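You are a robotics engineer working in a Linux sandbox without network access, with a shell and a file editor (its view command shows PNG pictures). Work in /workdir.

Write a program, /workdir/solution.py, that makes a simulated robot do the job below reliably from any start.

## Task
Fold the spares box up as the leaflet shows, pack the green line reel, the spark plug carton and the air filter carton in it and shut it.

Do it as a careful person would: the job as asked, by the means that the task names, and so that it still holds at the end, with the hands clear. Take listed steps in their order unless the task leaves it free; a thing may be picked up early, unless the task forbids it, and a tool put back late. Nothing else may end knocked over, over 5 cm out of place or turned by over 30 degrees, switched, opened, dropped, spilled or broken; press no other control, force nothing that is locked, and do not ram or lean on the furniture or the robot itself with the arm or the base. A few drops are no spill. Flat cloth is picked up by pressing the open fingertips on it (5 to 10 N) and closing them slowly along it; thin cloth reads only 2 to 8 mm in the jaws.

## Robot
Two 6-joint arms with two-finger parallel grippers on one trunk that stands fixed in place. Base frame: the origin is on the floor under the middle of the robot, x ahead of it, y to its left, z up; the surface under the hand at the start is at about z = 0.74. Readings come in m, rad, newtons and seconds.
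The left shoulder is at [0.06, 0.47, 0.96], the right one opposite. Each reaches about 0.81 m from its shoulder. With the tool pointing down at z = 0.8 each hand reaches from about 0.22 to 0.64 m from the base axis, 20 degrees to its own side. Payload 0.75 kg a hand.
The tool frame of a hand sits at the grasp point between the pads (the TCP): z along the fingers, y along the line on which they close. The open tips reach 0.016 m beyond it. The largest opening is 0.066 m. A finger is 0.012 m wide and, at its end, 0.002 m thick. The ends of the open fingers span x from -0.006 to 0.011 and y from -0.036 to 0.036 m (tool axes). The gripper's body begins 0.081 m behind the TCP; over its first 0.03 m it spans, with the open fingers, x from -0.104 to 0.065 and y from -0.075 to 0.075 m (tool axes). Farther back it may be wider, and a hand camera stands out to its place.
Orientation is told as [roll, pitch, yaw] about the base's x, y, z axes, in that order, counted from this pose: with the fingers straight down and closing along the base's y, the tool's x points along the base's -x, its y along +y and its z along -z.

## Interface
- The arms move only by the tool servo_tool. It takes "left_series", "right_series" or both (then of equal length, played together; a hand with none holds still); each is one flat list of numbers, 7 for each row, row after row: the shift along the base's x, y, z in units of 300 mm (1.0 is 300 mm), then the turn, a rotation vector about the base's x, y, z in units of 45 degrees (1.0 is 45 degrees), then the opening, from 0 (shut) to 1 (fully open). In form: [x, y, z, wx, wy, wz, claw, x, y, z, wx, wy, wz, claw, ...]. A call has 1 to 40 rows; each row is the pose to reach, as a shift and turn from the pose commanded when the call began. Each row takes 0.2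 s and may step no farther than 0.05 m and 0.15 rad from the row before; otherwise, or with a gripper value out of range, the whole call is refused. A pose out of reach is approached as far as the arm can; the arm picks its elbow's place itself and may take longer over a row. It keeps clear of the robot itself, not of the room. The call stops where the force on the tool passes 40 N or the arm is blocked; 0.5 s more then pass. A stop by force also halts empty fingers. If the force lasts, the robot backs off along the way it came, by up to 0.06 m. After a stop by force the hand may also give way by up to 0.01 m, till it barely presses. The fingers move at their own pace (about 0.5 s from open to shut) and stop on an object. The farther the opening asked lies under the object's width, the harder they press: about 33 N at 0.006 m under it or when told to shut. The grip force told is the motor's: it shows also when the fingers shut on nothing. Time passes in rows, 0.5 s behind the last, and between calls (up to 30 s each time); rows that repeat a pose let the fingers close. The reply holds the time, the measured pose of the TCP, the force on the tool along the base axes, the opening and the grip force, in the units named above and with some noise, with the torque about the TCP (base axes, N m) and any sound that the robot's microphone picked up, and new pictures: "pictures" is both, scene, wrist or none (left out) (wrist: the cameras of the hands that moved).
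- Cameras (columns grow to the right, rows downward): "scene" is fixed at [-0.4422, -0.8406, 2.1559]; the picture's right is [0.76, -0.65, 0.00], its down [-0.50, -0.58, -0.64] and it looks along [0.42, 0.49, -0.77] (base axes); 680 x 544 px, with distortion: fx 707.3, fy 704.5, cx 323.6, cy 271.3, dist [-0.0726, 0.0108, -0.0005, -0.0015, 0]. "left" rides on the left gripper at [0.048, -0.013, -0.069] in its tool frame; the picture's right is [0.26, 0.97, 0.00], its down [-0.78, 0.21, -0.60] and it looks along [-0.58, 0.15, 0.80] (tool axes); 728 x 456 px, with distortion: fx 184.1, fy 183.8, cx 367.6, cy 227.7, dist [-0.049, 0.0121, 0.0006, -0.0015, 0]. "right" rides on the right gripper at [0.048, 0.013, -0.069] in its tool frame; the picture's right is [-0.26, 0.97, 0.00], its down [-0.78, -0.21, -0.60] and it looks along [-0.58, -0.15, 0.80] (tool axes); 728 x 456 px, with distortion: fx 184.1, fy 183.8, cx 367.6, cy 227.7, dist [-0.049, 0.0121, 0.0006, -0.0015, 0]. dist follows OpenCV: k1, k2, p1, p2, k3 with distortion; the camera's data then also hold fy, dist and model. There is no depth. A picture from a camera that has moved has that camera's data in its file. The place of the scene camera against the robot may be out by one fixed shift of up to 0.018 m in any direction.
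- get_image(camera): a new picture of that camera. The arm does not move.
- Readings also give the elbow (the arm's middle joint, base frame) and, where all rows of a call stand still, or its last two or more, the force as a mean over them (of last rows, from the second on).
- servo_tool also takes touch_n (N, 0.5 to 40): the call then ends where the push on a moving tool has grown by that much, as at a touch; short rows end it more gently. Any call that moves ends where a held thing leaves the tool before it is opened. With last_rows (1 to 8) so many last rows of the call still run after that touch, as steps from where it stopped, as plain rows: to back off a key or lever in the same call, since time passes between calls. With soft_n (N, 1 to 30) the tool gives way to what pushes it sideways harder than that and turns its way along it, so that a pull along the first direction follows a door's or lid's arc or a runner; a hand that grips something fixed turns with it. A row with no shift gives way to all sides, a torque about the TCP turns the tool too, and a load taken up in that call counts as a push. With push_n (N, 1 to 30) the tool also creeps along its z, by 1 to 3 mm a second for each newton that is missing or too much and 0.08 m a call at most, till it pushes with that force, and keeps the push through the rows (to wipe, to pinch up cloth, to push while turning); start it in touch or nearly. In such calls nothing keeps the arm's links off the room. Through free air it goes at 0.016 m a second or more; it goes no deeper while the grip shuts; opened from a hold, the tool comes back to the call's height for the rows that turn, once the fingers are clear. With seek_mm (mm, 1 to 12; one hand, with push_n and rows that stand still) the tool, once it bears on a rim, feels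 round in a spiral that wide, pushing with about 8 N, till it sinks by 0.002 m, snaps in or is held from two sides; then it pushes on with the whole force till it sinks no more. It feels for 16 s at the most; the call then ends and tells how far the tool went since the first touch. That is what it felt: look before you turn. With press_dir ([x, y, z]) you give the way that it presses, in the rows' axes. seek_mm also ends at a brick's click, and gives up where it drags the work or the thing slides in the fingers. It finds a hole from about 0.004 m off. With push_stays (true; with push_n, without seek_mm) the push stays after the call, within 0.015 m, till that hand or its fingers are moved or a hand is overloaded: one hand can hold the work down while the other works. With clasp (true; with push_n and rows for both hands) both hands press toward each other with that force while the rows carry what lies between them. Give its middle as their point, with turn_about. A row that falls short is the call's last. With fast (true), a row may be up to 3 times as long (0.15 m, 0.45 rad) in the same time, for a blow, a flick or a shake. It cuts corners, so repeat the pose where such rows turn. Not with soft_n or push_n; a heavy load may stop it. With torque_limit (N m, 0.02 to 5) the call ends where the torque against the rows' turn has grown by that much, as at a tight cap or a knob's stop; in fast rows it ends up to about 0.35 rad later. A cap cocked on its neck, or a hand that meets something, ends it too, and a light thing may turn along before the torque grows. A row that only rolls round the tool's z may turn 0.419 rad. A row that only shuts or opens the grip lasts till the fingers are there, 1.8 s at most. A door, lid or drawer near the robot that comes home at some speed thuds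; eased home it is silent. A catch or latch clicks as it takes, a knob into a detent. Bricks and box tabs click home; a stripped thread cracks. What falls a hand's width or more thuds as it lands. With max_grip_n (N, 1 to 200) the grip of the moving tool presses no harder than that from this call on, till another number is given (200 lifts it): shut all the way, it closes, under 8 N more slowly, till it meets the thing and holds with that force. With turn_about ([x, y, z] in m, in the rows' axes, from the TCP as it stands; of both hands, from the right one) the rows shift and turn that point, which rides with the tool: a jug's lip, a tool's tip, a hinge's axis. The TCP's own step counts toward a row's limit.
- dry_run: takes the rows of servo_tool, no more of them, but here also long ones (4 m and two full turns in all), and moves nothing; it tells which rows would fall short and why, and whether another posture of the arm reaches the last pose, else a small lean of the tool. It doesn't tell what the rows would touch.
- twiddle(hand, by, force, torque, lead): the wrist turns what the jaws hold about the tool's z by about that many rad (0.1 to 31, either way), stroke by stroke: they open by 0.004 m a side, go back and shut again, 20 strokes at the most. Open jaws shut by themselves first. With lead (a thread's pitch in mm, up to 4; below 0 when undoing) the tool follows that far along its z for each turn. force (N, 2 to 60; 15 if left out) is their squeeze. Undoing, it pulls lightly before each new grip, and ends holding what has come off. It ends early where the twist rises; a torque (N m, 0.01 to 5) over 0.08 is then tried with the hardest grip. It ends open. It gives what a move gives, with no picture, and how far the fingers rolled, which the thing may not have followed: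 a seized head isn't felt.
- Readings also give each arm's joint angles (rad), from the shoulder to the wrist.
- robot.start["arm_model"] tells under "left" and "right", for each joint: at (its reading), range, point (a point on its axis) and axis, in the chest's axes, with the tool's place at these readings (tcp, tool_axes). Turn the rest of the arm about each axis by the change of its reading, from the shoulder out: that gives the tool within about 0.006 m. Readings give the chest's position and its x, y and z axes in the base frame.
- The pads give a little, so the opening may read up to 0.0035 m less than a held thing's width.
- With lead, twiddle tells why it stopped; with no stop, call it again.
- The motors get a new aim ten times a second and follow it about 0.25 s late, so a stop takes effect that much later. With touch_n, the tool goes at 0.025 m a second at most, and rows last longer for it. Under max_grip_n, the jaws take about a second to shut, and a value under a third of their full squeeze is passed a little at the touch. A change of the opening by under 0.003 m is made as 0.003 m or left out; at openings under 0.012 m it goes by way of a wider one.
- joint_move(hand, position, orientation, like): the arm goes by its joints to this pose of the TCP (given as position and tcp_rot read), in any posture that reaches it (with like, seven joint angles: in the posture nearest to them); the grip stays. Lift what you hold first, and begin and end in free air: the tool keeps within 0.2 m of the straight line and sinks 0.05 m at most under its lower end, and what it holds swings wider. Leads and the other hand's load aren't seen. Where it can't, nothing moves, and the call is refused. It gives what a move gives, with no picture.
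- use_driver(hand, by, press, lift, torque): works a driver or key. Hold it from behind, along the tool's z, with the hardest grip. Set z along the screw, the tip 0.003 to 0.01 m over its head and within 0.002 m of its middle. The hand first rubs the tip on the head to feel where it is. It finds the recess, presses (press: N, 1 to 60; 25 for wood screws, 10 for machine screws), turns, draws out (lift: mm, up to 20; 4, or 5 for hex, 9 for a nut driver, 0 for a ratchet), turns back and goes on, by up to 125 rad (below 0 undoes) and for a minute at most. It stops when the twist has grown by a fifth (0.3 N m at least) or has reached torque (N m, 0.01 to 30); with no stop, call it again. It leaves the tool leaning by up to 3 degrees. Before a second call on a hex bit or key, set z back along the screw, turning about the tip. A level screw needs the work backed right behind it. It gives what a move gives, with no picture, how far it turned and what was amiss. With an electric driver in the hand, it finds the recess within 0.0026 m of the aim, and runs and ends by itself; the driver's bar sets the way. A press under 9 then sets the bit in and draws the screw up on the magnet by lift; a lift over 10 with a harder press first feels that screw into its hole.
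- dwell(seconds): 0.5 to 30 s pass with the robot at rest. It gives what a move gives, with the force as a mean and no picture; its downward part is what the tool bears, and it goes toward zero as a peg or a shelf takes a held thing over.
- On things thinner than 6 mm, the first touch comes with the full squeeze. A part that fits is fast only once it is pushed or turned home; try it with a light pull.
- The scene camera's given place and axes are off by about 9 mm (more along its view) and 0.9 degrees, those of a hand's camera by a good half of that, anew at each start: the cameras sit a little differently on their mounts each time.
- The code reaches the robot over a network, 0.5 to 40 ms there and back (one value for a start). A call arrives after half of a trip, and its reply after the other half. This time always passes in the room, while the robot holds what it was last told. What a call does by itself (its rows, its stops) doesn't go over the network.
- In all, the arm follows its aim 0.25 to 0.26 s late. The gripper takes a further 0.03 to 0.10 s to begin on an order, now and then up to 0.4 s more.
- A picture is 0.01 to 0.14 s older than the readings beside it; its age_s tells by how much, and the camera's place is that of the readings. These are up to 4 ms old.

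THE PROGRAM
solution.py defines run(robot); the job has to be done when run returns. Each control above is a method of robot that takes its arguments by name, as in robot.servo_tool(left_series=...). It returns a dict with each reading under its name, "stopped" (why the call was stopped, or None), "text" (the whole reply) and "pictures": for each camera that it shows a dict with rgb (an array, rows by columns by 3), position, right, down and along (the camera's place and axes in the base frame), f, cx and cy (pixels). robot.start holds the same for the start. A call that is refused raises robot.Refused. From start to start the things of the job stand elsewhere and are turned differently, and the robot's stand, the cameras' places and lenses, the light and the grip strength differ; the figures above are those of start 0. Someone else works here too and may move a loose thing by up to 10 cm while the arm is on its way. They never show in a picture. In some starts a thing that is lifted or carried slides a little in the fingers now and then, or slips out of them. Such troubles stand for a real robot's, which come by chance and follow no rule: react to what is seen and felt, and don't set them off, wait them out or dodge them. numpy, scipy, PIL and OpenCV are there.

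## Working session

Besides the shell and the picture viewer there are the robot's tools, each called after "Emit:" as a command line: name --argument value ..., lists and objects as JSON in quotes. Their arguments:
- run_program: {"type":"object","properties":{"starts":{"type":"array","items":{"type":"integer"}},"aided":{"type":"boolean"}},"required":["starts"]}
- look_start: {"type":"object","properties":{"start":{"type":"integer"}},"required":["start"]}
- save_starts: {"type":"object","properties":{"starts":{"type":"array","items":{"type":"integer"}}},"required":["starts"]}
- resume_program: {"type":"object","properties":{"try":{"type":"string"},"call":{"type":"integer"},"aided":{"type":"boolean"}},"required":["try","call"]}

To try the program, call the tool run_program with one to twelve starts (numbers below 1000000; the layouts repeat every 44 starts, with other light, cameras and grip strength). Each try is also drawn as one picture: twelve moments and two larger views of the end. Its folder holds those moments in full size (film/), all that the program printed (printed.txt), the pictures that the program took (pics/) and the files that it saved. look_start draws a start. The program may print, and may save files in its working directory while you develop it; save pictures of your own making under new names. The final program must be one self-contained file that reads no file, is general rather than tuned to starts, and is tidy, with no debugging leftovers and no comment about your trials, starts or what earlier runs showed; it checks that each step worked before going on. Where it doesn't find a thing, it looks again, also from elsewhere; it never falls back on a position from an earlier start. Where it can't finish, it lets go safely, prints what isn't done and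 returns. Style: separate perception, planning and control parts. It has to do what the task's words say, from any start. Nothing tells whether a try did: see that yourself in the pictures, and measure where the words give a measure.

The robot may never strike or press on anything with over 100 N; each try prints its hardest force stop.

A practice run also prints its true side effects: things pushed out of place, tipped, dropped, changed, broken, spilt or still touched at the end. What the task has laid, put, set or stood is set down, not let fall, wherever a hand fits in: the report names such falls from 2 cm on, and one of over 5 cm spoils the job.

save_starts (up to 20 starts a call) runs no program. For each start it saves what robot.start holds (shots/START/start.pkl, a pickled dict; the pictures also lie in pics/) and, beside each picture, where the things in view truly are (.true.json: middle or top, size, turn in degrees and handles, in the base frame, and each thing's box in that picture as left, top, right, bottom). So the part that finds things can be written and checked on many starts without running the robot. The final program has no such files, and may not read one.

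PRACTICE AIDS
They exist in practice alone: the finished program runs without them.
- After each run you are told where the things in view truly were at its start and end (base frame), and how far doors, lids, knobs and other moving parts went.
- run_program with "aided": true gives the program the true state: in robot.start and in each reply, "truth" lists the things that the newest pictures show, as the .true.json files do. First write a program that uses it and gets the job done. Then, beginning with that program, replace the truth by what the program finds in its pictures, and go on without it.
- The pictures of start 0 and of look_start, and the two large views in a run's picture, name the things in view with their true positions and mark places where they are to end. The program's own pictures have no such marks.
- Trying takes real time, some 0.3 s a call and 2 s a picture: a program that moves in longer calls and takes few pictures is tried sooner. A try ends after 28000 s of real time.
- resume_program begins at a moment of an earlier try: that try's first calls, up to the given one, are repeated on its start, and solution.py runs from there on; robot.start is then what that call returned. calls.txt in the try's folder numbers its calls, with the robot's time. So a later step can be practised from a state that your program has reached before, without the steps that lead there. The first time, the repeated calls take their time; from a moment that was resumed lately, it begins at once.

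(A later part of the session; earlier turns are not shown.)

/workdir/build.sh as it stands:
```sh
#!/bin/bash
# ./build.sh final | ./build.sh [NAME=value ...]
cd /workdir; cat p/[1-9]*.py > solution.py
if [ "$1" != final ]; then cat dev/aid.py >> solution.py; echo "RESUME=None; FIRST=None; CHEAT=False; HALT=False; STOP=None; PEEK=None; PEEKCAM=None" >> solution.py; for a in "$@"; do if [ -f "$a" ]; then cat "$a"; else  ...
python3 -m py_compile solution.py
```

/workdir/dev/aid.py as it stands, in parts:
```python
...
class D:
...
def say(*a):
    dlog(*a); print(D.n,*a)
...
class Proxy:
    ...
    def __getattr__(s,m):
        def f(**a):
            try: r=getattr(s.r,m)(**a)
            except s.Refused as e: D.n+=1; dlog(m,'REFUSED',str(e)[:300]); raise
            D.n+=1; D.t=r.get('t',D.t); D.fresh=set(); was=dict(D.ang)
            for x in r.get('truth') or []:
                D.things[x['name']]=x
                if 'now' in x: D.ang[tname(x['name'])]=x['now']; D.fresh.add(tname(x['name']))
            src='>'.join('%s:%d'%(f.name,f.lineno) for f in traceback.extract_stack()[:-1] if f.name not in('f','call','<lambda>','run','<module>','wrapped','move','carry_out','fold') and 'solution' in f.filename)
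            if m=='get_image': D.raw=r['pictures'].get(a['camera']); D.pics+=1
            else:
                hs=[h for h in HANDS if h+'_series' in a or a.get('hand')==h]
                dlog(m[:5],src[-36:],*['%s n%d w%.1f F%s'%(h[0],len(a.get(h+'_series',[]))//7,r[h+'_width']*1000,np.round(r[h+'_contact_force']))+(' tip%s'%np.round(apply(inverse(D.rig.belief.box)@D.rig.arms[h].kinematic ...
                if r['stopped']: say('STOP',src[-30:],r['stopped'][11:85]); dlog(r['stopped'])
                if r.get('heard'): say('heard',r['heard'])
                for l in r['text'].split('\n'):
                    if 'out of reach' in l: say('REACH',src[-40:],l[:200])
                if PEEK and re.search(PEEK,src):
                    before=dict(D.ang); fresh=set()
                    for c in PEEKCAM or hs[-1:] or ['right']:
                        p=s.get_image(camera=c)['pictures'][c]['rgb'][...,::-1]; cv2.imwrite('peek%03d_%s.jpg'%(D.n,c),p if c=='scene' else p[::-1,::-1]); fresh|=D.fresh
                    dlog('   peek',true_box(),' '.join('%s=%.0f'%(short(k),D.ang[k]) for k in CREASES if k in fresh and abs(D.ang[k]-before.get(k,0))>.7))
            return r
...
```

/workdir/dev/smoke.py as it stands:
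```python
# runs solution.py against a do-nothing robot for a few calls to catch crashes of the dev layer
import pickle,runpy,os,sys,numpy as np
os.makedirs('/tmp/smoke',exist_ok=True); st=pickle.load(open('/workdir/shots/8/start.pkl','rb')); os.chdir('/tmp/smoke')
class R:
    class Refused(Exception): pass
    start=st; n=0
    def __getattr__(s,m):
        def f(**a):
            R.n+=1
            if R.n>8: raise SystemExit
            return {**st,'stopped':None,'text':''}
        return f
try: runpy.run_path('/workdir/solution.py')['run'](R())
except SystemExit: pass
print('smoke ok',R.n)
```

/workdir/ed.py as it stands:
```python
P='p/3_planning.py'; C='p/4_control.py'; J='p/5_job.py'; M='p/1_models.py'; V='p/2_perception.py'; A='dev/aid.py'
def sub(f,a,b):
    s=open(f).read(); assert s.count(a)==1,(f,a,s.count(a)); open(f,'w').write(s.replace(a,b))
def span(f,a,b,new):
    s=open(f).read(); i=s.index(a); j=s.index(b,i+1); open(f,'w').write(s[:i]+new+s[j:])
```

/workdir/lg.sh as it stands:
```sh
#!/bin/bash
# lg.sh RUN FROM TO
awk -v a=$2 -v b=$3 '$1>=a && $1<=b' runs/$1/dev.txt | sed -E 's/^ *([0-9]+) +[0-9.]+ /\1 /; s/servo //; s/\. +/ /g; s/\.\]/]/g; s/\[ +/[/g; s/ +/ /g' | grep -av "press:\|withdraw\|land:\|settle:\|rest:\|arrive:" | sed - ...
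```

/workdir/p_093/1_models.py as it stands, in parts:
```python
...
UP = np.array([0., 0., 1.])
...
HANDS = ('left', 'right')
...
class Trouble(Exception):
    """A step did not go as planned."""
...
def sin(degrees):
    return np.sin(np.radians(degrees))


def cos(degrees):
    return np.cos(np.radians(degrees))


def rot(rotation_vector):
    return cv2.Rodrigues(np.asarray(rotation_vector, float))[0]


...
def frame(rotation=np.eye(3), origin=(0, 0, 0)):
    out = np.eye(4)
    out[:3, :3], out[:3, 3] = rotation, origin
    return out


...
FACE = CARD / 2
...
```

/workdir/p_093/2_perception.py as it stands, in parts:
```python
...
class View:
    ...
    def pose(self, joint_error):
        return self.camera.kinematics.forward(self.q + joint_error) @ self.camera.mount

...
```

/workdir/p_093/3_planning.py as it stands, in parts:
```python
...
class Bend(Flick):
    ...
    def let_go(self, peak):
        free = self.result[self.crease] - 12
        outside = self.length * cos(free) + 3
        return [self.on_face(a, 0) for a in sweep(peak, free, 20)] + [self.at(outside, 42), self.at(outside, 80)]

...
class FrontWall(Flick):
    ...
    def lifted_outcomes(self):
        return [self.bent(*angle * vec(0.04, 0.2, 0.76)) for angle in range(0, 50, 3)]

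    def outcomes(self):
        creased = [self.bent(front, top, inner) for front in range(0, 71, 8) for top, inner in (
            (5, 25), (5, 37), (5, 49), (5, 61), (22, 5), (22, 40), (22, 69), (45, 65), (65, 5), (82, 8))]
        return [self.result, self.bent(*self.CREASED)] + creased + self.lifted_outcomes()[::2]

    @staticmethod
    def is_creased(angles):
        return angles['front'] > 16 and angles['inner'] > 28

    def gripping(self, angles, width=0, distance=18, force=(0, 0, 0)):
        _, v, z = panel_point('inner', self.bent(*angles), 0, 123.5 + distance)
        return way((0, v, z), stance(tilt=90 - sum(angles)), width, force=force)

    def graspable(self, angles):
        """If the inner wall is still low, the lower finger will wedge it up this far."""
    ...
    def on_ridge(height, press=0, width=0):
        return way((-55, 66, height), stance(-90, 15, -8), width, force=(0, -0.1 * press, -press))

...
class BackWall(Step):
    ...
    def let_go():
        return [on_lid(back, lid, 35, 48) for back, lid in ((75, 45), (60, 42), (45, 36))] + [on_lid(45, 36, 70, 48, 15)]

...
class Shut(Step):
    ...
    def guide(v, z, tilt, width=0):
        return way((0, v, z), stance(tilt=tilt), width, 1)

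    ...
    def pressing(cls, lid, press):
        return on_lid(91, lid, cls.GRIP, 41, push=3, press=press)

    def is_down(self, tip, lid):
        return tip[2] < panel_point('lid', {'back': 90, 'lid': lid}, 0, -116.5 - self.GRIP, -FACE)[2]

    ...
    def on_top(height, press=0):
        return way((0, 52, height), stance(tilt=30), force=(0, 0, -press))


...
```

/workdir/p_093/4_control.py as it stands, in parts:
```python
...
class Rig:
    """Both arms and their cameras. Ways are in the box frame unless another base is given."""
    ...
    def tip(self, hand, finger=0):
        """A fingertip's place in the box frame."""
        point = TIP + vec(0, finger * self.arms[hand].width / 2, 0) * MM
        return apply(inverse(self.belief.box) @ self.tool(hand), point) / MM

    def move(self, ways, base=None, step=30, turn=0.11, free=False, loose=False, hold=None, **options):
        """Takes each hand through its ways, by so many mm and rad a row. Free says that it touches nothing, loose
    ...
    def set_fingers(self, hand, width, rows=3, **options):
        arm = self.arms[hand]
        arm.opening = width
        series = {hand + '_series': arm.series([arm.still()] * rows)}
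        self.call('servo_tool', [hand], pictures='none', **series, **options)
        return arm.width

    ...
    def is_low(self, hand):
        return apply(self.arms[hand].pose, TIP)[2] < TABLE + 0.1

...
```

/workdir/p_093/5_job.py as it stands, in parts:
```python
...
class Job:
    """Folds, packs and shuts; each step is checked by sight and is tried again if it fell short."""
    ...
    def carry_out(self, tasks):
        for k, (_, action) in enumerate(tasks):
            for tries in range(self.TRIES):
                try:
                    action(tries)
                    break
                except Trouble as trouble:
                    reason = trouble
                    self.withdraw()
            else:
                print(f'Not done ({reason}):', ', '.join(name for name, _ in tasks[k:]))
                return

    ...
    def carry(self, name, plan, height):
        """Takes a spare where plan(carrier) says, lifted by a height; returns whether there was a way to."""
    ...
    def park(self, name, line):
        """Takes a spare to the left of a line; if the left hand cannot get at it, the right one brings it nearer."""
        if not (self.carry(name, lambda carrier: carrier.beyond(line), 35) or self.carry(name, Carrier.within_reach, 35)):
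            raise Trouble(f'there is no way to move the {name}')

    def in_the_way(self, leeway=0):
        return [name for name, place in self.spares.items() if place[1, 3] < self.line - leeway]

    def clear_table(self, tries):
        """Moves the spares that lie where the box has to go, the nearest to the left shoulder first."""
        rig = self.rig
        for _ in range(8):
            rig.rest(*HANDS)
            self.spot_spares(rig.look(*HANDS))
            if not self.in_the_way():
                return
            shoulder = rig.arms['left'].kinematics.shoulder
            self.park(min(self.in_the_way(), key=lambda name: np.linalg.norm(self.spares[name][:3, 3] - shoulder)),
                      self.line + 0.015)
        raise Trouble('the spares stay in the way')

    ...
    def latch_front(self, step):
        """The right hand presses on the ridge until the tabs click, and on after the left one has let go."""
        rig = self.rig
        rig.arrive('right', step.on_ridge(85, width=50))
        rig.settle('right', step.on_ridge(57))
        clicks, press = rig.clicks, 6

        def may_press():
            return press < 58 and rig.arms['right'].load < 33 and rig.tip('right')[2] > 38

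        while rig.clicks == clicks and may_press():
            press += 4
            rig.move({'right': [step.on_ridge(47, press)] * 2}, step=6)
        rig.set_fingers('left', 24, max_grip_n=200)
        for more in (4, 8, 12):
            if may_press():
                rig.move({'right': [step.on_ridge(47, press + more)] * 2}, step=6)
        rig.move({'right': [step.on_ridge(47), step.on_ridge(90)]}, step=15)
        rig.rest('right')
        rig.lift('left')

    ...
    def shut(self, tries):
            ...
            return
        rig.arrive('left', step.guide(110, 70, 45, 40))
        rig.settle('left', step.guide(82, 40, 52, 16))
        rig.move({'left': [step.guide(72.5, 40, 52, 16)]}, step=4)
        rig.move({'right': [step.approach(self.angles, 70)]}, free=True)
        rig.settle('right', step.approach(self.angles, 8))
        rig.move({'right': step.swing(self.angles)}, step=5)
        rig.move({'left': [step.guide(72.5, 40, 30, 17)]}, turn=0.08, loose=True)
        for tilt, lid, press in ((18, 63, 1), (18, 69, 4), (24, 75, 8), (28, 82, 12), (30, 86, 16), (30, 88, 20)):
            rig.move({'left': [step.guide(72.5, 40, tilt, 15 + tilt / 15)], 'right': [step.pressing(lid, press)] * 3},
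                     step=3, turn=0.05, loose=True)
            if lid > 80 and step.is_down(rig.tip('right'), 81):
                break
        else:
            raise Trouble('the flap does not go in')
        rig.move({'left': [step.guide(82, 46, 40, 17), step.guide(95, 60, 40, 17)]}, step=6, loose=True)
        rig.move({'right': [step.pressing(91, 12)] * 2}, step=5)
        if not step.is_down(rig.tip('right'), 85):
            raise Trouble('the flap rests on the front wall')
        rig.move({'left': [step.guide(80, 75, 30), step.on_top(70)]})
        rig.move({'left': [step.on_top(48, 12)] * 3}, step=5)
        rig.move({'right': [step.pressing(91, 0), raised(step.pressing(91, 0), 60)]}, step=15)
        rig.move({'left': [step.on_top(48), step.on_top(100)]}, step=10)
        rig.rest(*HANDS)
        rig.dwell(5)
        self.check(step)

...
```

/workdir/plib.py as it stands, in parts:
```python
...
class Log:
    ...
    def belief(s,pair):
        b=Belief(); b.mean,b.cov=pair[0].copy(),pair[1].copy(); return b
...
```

```bash
cd /workdir && for r in 094_start44 094_start45 094_start46 094_start47 094_start54 094_start67 094_start79; do echo $r; ./lg.sh $r 500 700 | grep -a "shut:2124\|shut:2127\|shut:2128\|shut:2130" | sed -E 's/^[0-9]+ shut:21//; s/ n[0-9]+ / /g; s/r w0.0/r/' | cut -c1-130; done
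```

```text
094_start44
24 l w16.1 F[-2 3 1] tip[-1 68 45] 
27 r F[-3 -6 3] tip[2 -38 64] back=91 lid=62
28 l w15.5 F[4 1 -5] tip[4 71 38] lid=58 flap=90
30 l w15.7 F[-4 7 -0] tip[3 71 38] r F[0 -4 3] tip[3 -35 67] flap=104
30 l w15.7 F[-4 7 -1] tip[1 72 38] r F[-0 -4 9] tip[3 -32 63] lid=65 flap=106
30 l w15.5 F[2 -2 -5] tip[0 70 35] r F[2 -1 12] tip[2 -31 59] lid=71
30 l w15.5 F[3 -2 -5] tip[-1 70 36] r F[2 -2 11] tip[1 -33 50] back=87 FBE=91 NBE=90 lid=89 flap=96
094_start45
24 l w15.7 F[-3 3 3] tip[-1 69 45] 
27 r F[-2 -5 3] tip[1 -37 65] back=91 lid=60
28 l w15.4 F[2 2 -4] tip[3 71 39] lid=57 flap=85
30 l w15.4 F[-3 6 1] tip[1 71 39] r F[-1 -6 6] tip[2 -33 67] flap=103
30 l w15.4 F[-3 5 0] tip[-0 72 38] r F[-1 -6 8] tip[2 -31 64] lid=63 flap=107
30 l w15.4 F[3 -2 -4] tip[-1 71 38] r F[0 -2 8] tip[1 -30 57] back=90 lid=75 flap=103
30 l w15.1 F[3 -2 -5] tip[-1 71 37] r F[4 0 11] tip[1 -32 49] NBE=90 back=87 lid=89 FBE=90 flap=96
094_start46
24 l w16.1 F[-2 3 2] tip[-0 68 46] 
27 r F[-3 -6 2] tip[0 -38 67] back=91 lid=58
28 l w15.6 F[1 2 -4] tip[4 71 40] lid=55 flap=77
30 l w15.6 F[-3 6 0] tip[2 71 38] r F[-1 -6 6] tip[2 -34 70] lid=54 flap=100
30 l w15.6 F[-2 5 -1] tip[1 69 39] r F[-1 -5 8] tip[2 -32 67] lid=59 flap=106
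30 l w15.6 F[3 -2 -4] tip[-0 71 35] r F[-1 -4 12] tip[2 -31 61] back=90 lid=67 flap=102
30 l w15.6 F[4 -3 -6] tip[-1 71 35] r F[3 -1 14] tip[2 -31 56] back=89 lid=76
30 l w15.6 F[4 -2 -5] tip[-1 70 36] r F[2 0 15] tip[1 -33 49] NBE=89 back=87 lid=90 FBE=89 flap=97
094_start47
24 l w15.7 F[-2 2 2] tip[1 68 46] 
27 r F[-3 -6 4] tip[-1 -36 66] back=91 lid=61
28 l w18.0 F[3 -1 -4] tip[2 69 40] lid=58 flap=89
30 l w17.7 F[-3 5 1] tip[-0 68 41] r F[-1 -4 4] tip[-0 -33 68] flap=106
30 l w17.7 F[-1 4 0] tip[-1 69 40] r F[-2 -6 10] tip[0 -32 64] lid=64 flap=108
30 l w17.7 F[3 -1 -5] tip[-3 69 38] r F[0 -3 10] tip[-1 -30 58] lid=75 flap=104
30 l w17.7 F[2 -1 -6] tip[-2 70 38] r F[4 -2 11] tip[-1 -32 51] back=88 lid=88 flap=100
094_start54
24 l w16.0 F[-2 2 2] tip[-1 68 46] 
27 r F[-3 -6 3] tip[3 -37 67] back=91 lid=60
28 l w15.6 F[4 -1 -4] tip[1 70 41] lid=57 flap=90
30 l w15.6 F[-2 6 1] tip[-0 69 40] r F[-0 -6 4] tip[3 -33 68] flap=107
30 l w15.6 F[-3 7 2] tip[0 69 40] r F[-2 -5 8] tip[3 -31 64] lid=63 flap=109
30 l w15.4 F[3 -2 -5] tip[-3 70 37] r F[2 -1 9] tip[3 -29 58] lid=72 flap=106
30 l w15.6 F[2 -1 -6] tip[-2 71 37] r F[4 -2 10] tip[1 -32 49] back=88 lid=89 flap=97
094_start67
24 l w16.3 F[-3 3 2] tip[2 69 47] 
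27 r F[-4 -5 4] tip[-0 -37 64] back=91 lid=63
28 l w16.0 F[2 2 -4] tip[4 70 38] lid=59 flap=91
30 l w16.0 F[-4 6 0] tip[3 72 39] r F[-2 -5 6] tip[0 -33 66] lid=60 flap=104
30 l w16.0 F[-4 6 1] tip[3 72 39] r F[-2 -5 7] tip[1 -31 64] lid=64 flap=106
30 l w16.0 F[4 -2 -4] tip[1 72 35] r F[-1 -4 8] tip[0 -31 58] back=89 lid=75 flap=103
30 l w16.0 F[6 -4 -7] tip[1 71 34] r F[1 -2 16] tip[-0 -30 54] lid=80 flap=104
30 l w16.0 F[5 -3 -8] tip[-0 71 35] r F[1 -3 19] tip[-0 -32 49] NBE=90 back=87 lid=90 flap=101 FBE=91
094_start79
24 l w16.0 F[-3 3 1] tip[0 68 46] 
27 r F[-4 -5 4] tip[2 -37 66] back=91 lid=62
28 l w15.8 F[1 3 -4] tip[3 71 39] lid=58 flap=86
30 l w15.6 F[-3 6 0] tip[2 71 39] r F[-3 -6 6] tip[3 -34 68] flap=103
30 l w15.6 F[-3 7 0] tip[1 70 39] r F[-3 -5 8] tip[2 -31 64] lid=65 flap=107
30 l w15.6 F[5 -2 -6] tip[0 71 35] r F[-3 -6 14] tip[3 -29 63] lid=66 flap=103
30 l w15.8 F[4 -4 -6] tip[-0 71 35] r F[3 -1 16] tip[2 -30 56] back=89 lid=77
30 l w15.8 F[5 -4 -7] tip[-1 70 36] r F[3 0 15] tip[-0 -31 48] NBE=89 back=87 lid=90 FBE=89 flap=99
```

```bash
cd /workdir && python3 - <<'E'
from ed import *
span(J,"        for tilt, lid, press in ((18, 63, 1)","        rig.move({'left': [step.guide(82, 46, 40, 17)",'''        for press in (1, 4, 8, 11, 14, 17, 20, 23):
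            lid = step.lid_under(rig.tip('right'))
            rig.move({'left': [step.yielding(lid, press)], 'right': [step.pressing(min(lid + 7, 88), press)] * 3},
                     step=3, turn=0.05, loose=True)
            if step.lid_under(rig.tip('right')) > 81:
                break
        else:
            rig.let_go('right')
            raise Trouble('the flap does not go in')
''')
sub(J,"        if not step.is_down(rig.tip('right'), 85):\n","        if step.lid_under(rig.tip('right')) < 85:\n            rig.let_go('right')\n")
span(P,"    def is_down(self, tip, lid):","    @staticmethod\n    def on_top(",'''    def lid_under(self, tip):
        """The lid's angle by the height of the fingertip that presses on it."""
        return 90 - np.degrees(np.arcsin(np.clip((tip[2] - 45 - FACE) / self.GRIP, -1, 1)))

    def yielding(self, lid, press):
        """The flap's edge slides down the guide only while that is steep; then the guide makes way for the lid."""
        tilt = max(np.interp(lid, (67, 76), (18, 30)), np.interp(press, (11, 23), (18, 30)))
        return self.guide(72.5, 40, tilt, 15 + tilt / 15)

''')
span(J,"        def may_press():","        rig.move({'right': [step.on_ridge(47), step.on_ridge(90)]}",'''        def press_on(load, enough):
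            nonlocal press
            while press < 58 and rig.arms['right'].load < load and rig.tip('right')[2] > 38 and not enough():
                press += 4
                rig.move({'right': [step.on_ridge(47, press)] * 2}, step=6)

        press_on(33, lambda: rig.clicks > clicks)
        rig.set_fingers('left', 24, max_grip_n=200)
        press_on(29, lambda: False)
''')
sub(J,"""            if not self.in_the_way():
                return
            shoulder = rig.arms['left'].kinematics.shoulder
            self.park(min(self.in_the_way(), key=lambda name: np.linalg.norm(self.spares[name][:3, 3] - shoulder)),
                      self.line + 0.015)
""","""            names, shoulder = self.in_the_way(0.012), rig.arms['left'].kinematics.shoulder
            if not names:
                return
            self.park(min(names, key=lambda name: np.linalg.norm(self.spares[name][:3, 3] - shoulder)), self.line + 0.015)
""")
sub(J,"def in_the_way(self, leeway=0):","def in_the_way(self, leeway):")
sub(J,"except Trouble as trouble:\n                    reason","except (Trouble, ValueError, cv2.error) as trouble:\n                    reason")
sub(A,"""                D.things[x['name']]=x
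""","""                old=D.things.get(x['name']); D.things[x['name']]=x
                if old and 'centre' in x and 'centre' in old and 'now' not in x and 'inside' not in x['name']:
                    d=np.linalg.norm(np.subtract(x['centre'],old['centre']))
                    held=D.rig and any(np.linalg.norm(a.pose[:3,3]-old['centre'])<.04 for a in D.rig.arms.values()) or 'put_down' in [f.name for f in traceback.extract_stack()]
                    if d>(.0015 if 'leaflet' in x['name'] else .012) and not held and not(x['name']=='spares box' and(d<.025 or 'drag' in [f.name for f in traceback.extract_stack()])): say('MOVED',x['name'][-12:],round(d*1000))
""")
E
cat > dev/gremlin.py <<'E'
import random
def nudge(kind):
    g=D.__dict__.setdefault if False else None
    if not hasattr(D,'rnd'): D.rnd=random.Random(int(D.rig.arms['left'].kinematics.home[0]*1e4)); D.left={'box':2,'spare':2}
    if D.left[kind] and D.rnd.random()<{'box':.07,'spare':.3}[kind]:
        D.left[kind]-=1; a=D.rnd.uniform(0,6.28); r=D.rnd.uniform(.03,.1); say('GREMLIN',kind,round(r*1000),round(np.degrees(a))); return np.array([r*np.cos(a),r*np.sin(a),D.rnd.uniform(-.3,.3)])
_look=Rig.look
def look(s,*hands,**k):
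    if s.holder is None and not any(s.is_low(h) for h in HANDS) and not k.get('outcomes'):
        d=nudge('box')
        if d is not None: s.belief.mean[:3]+=d
    return _look(s,*hands,**k)
Rig.look=look
_close=Job.close_in
def close_in(s,carry):
    d=nudge('spare')
    if d is not None: s.spares[carry.name]=frame(origin=(*d[:2],0))@s.spares[carry.name]@frame(rot(UP*d[2]))
    return _close(s,carry)
Job.close_in=close_in
E
sed -n '/def latch_front/,/def raise_back/p' p/5_job.py
```

```text
    def latch_front(self, step):
        """The right hand presses on the ridge until the tabs click, and on after the left one has let go."""
        rig = self.rig
        rig.arrive('right', step.on_ridge(85, width=50))
        rig.settle('right', step.on_ridge(57))
        clicks, press = rig.clicks, 6

        def press_on(load, enough):
            nonlocal press
            while press < 58 and rig.arms['right'].load < load and rig.tip('right')[2] > 38 and not enough():
                press += 4
                rig.move({'right': [step.on_ridge(47, press)] * 2}, step=6)

        press_on(33, lambda: rig.clicks > clicks)
        rig.set_fingers('left', 24, max_grip_n=200)
        press_on(29, lambda: False)
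        rig.move({'right': [step.on_ridge(47), step.on_ridge(90)]}, step=15)
        rig.rest('right')
        rig.lift('left')

    def raise_back(self, step, tries):
```

```bash
cd /workdir && python3 - <<'E'
from ed import *
span(J,"        clicks, press = rig.clicks, 6\n","        rig.move({'right': [step.on_ridge(47), step.on_ridge(90)]}",'''        press = self.press_ridge(step, 6, 33, rig.clicks)
        rig.set_fingers('left', 24, max_grip_n=200)
        self.press_ridge(step, press, 29)
''')
sub(J,"    def raise_back(self, step, tries):",'''    def press_ridge(self, step, press, load, clicks=np.inf):
        """Presses ever harder until the hand bears the load, or more than so many clicks have been heard."""
        rig = self.rig
        while press < 58 and rig.arms['right'].load < load and rig.tip('right')[2] > 38 and rig.clicks <= clicks:
            press += 4
            rig.move({'right': [step.on_ridge(47, press)] * 2}, step=6)
        return press

    def raise_back(self, step, tries):''')
E
cat > dev/gremlin.py <<'E'
import random
def nudge(kind):
    if getattr(D,'for_rig',None) is not D.rig: D.for_rig=D.rig; D.rnd=random.Random(int(D.rig.arms['left'].kinematics.home[0]*1e4)); D.left={'box':2,'spare':2}
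    if D.left[kind] and D.rnd.random()<{'box':.1,'spare':.3}[kind]:
        D.left[kind]-=1; a=D.rnd.uniform(0,6.28); r=D.rnd.uniform(.03,.1); say('GREMLIN',kind,round(r*1000),round(np.degrees(a))); return np.array([r*np.cos(a),r*np.sin(a),D.rnd.uniform(-.3,.3)])
_arrive=Rig.arrive
def arrive(s,hand,hover,outcomes=()):
    if s.holder is None and not any(s.is_low(h) for h in HANDS) and 'shut' not in D.task:
        d=nudge('box')
        if d is not None: s.belief.mean[:3]+=d
    return _arrive(s,hand,hover,outcomes)
Rig.arrive=arrive
_close=Job.close_in
def close_in(s,carry):
    d=nudge('spare')
    if d is not None: s.spares[carry.name]=frame(origin=(*d[:2],0))@s.spares[carry.name]@frame(rot(UP*d[2]))
    return _close(s,carry)
Job.close_in=close_in
E
sed -n '90,140p' dev/mock.py
```

```text
        super().swing_ear(step,tries); s.rig.belief.expect_angles(step.result)
    def raise_back(s,step,tries):
        super().raise_back(step,tries); s.rig.belief.expect_angles(step.result)
    def check(s,step): s.rig.pending=step.result; super().check(step); s.rig.pending=None
    def drag(s,place):
        s.ev.append('drag(%s %.3f %.3f %.0f)'%(s.rig.task[12:],*place[:2],np.degrees(place[2]))); super().drag(place)
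    def carry(s,name,*a):
        s.moving=name; r=super().carry(name,*a); s.moving=None
        s.ev.append('%s(%s)'%(name.split()[1],'%.2f %.2f'%tuple(s.spares[name][:2,3]) if r else 'NO')); return r
    def pick_up(s,carry): s.rig.held=carry.size; s.rig.held_by=carry.hand; super().pick_up(carry)
    def put_down(s,carry,h): super().put_down(carry,h); s.rig.held=0
if __name__=='__main__':
  import traceback
  for i in map(int,sys.argv[1:]):
    j=MockJob(i); t=time.time()
    try:
        for n,a in j.tasks(): j.rig.task=n; a(0)
    except Trouble as e: print('  TROUBLE',j.rig.task,e,[f'{f.name}:{f.lineno}' for f in traceback.extract_tb(e.__traceback__)][2:])
    print(i,'cpu %.0f sim %.0f s pics %d calls %d'%(time.time()-t,j.rig.rows/5,j.rig.pics,j.rig.calls),' '.join(j.ev))
    for k,v in j.rig.notes.items():
      if not('body-card' in k[1] or 'finger-card' in k[1] and k[0][:9] in('shutting ','folding t') and 'drag' not in k[2] or v>-.001 and k[1]!="turn"): print('    %-28s %-18s %6.1f %s'%(k[0],k[1],v*1000,k[2]))
```

```bash
cd /workdir && ./build.sh dev/gremlin.py && (timeout 500 python3 dev/smoke.py 2>&1 | tail -1 & timeout 500 python3 dev/mock.py 5 2>&1 | cut -c1-200 | tail -5; wait)
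```

```text
smoke ok 9
5 cpu 19 sim 811 s pics 98 calls 387 line 0.25 line(0.36 0.27) plug(0.45 0.27) filter(0.39 0.35) drag(far side 0.380 -0.070 6) drag(far front ear 0.345 0.010 6) line(0.32 -0.02) plug(0.38 0.01) filter
```

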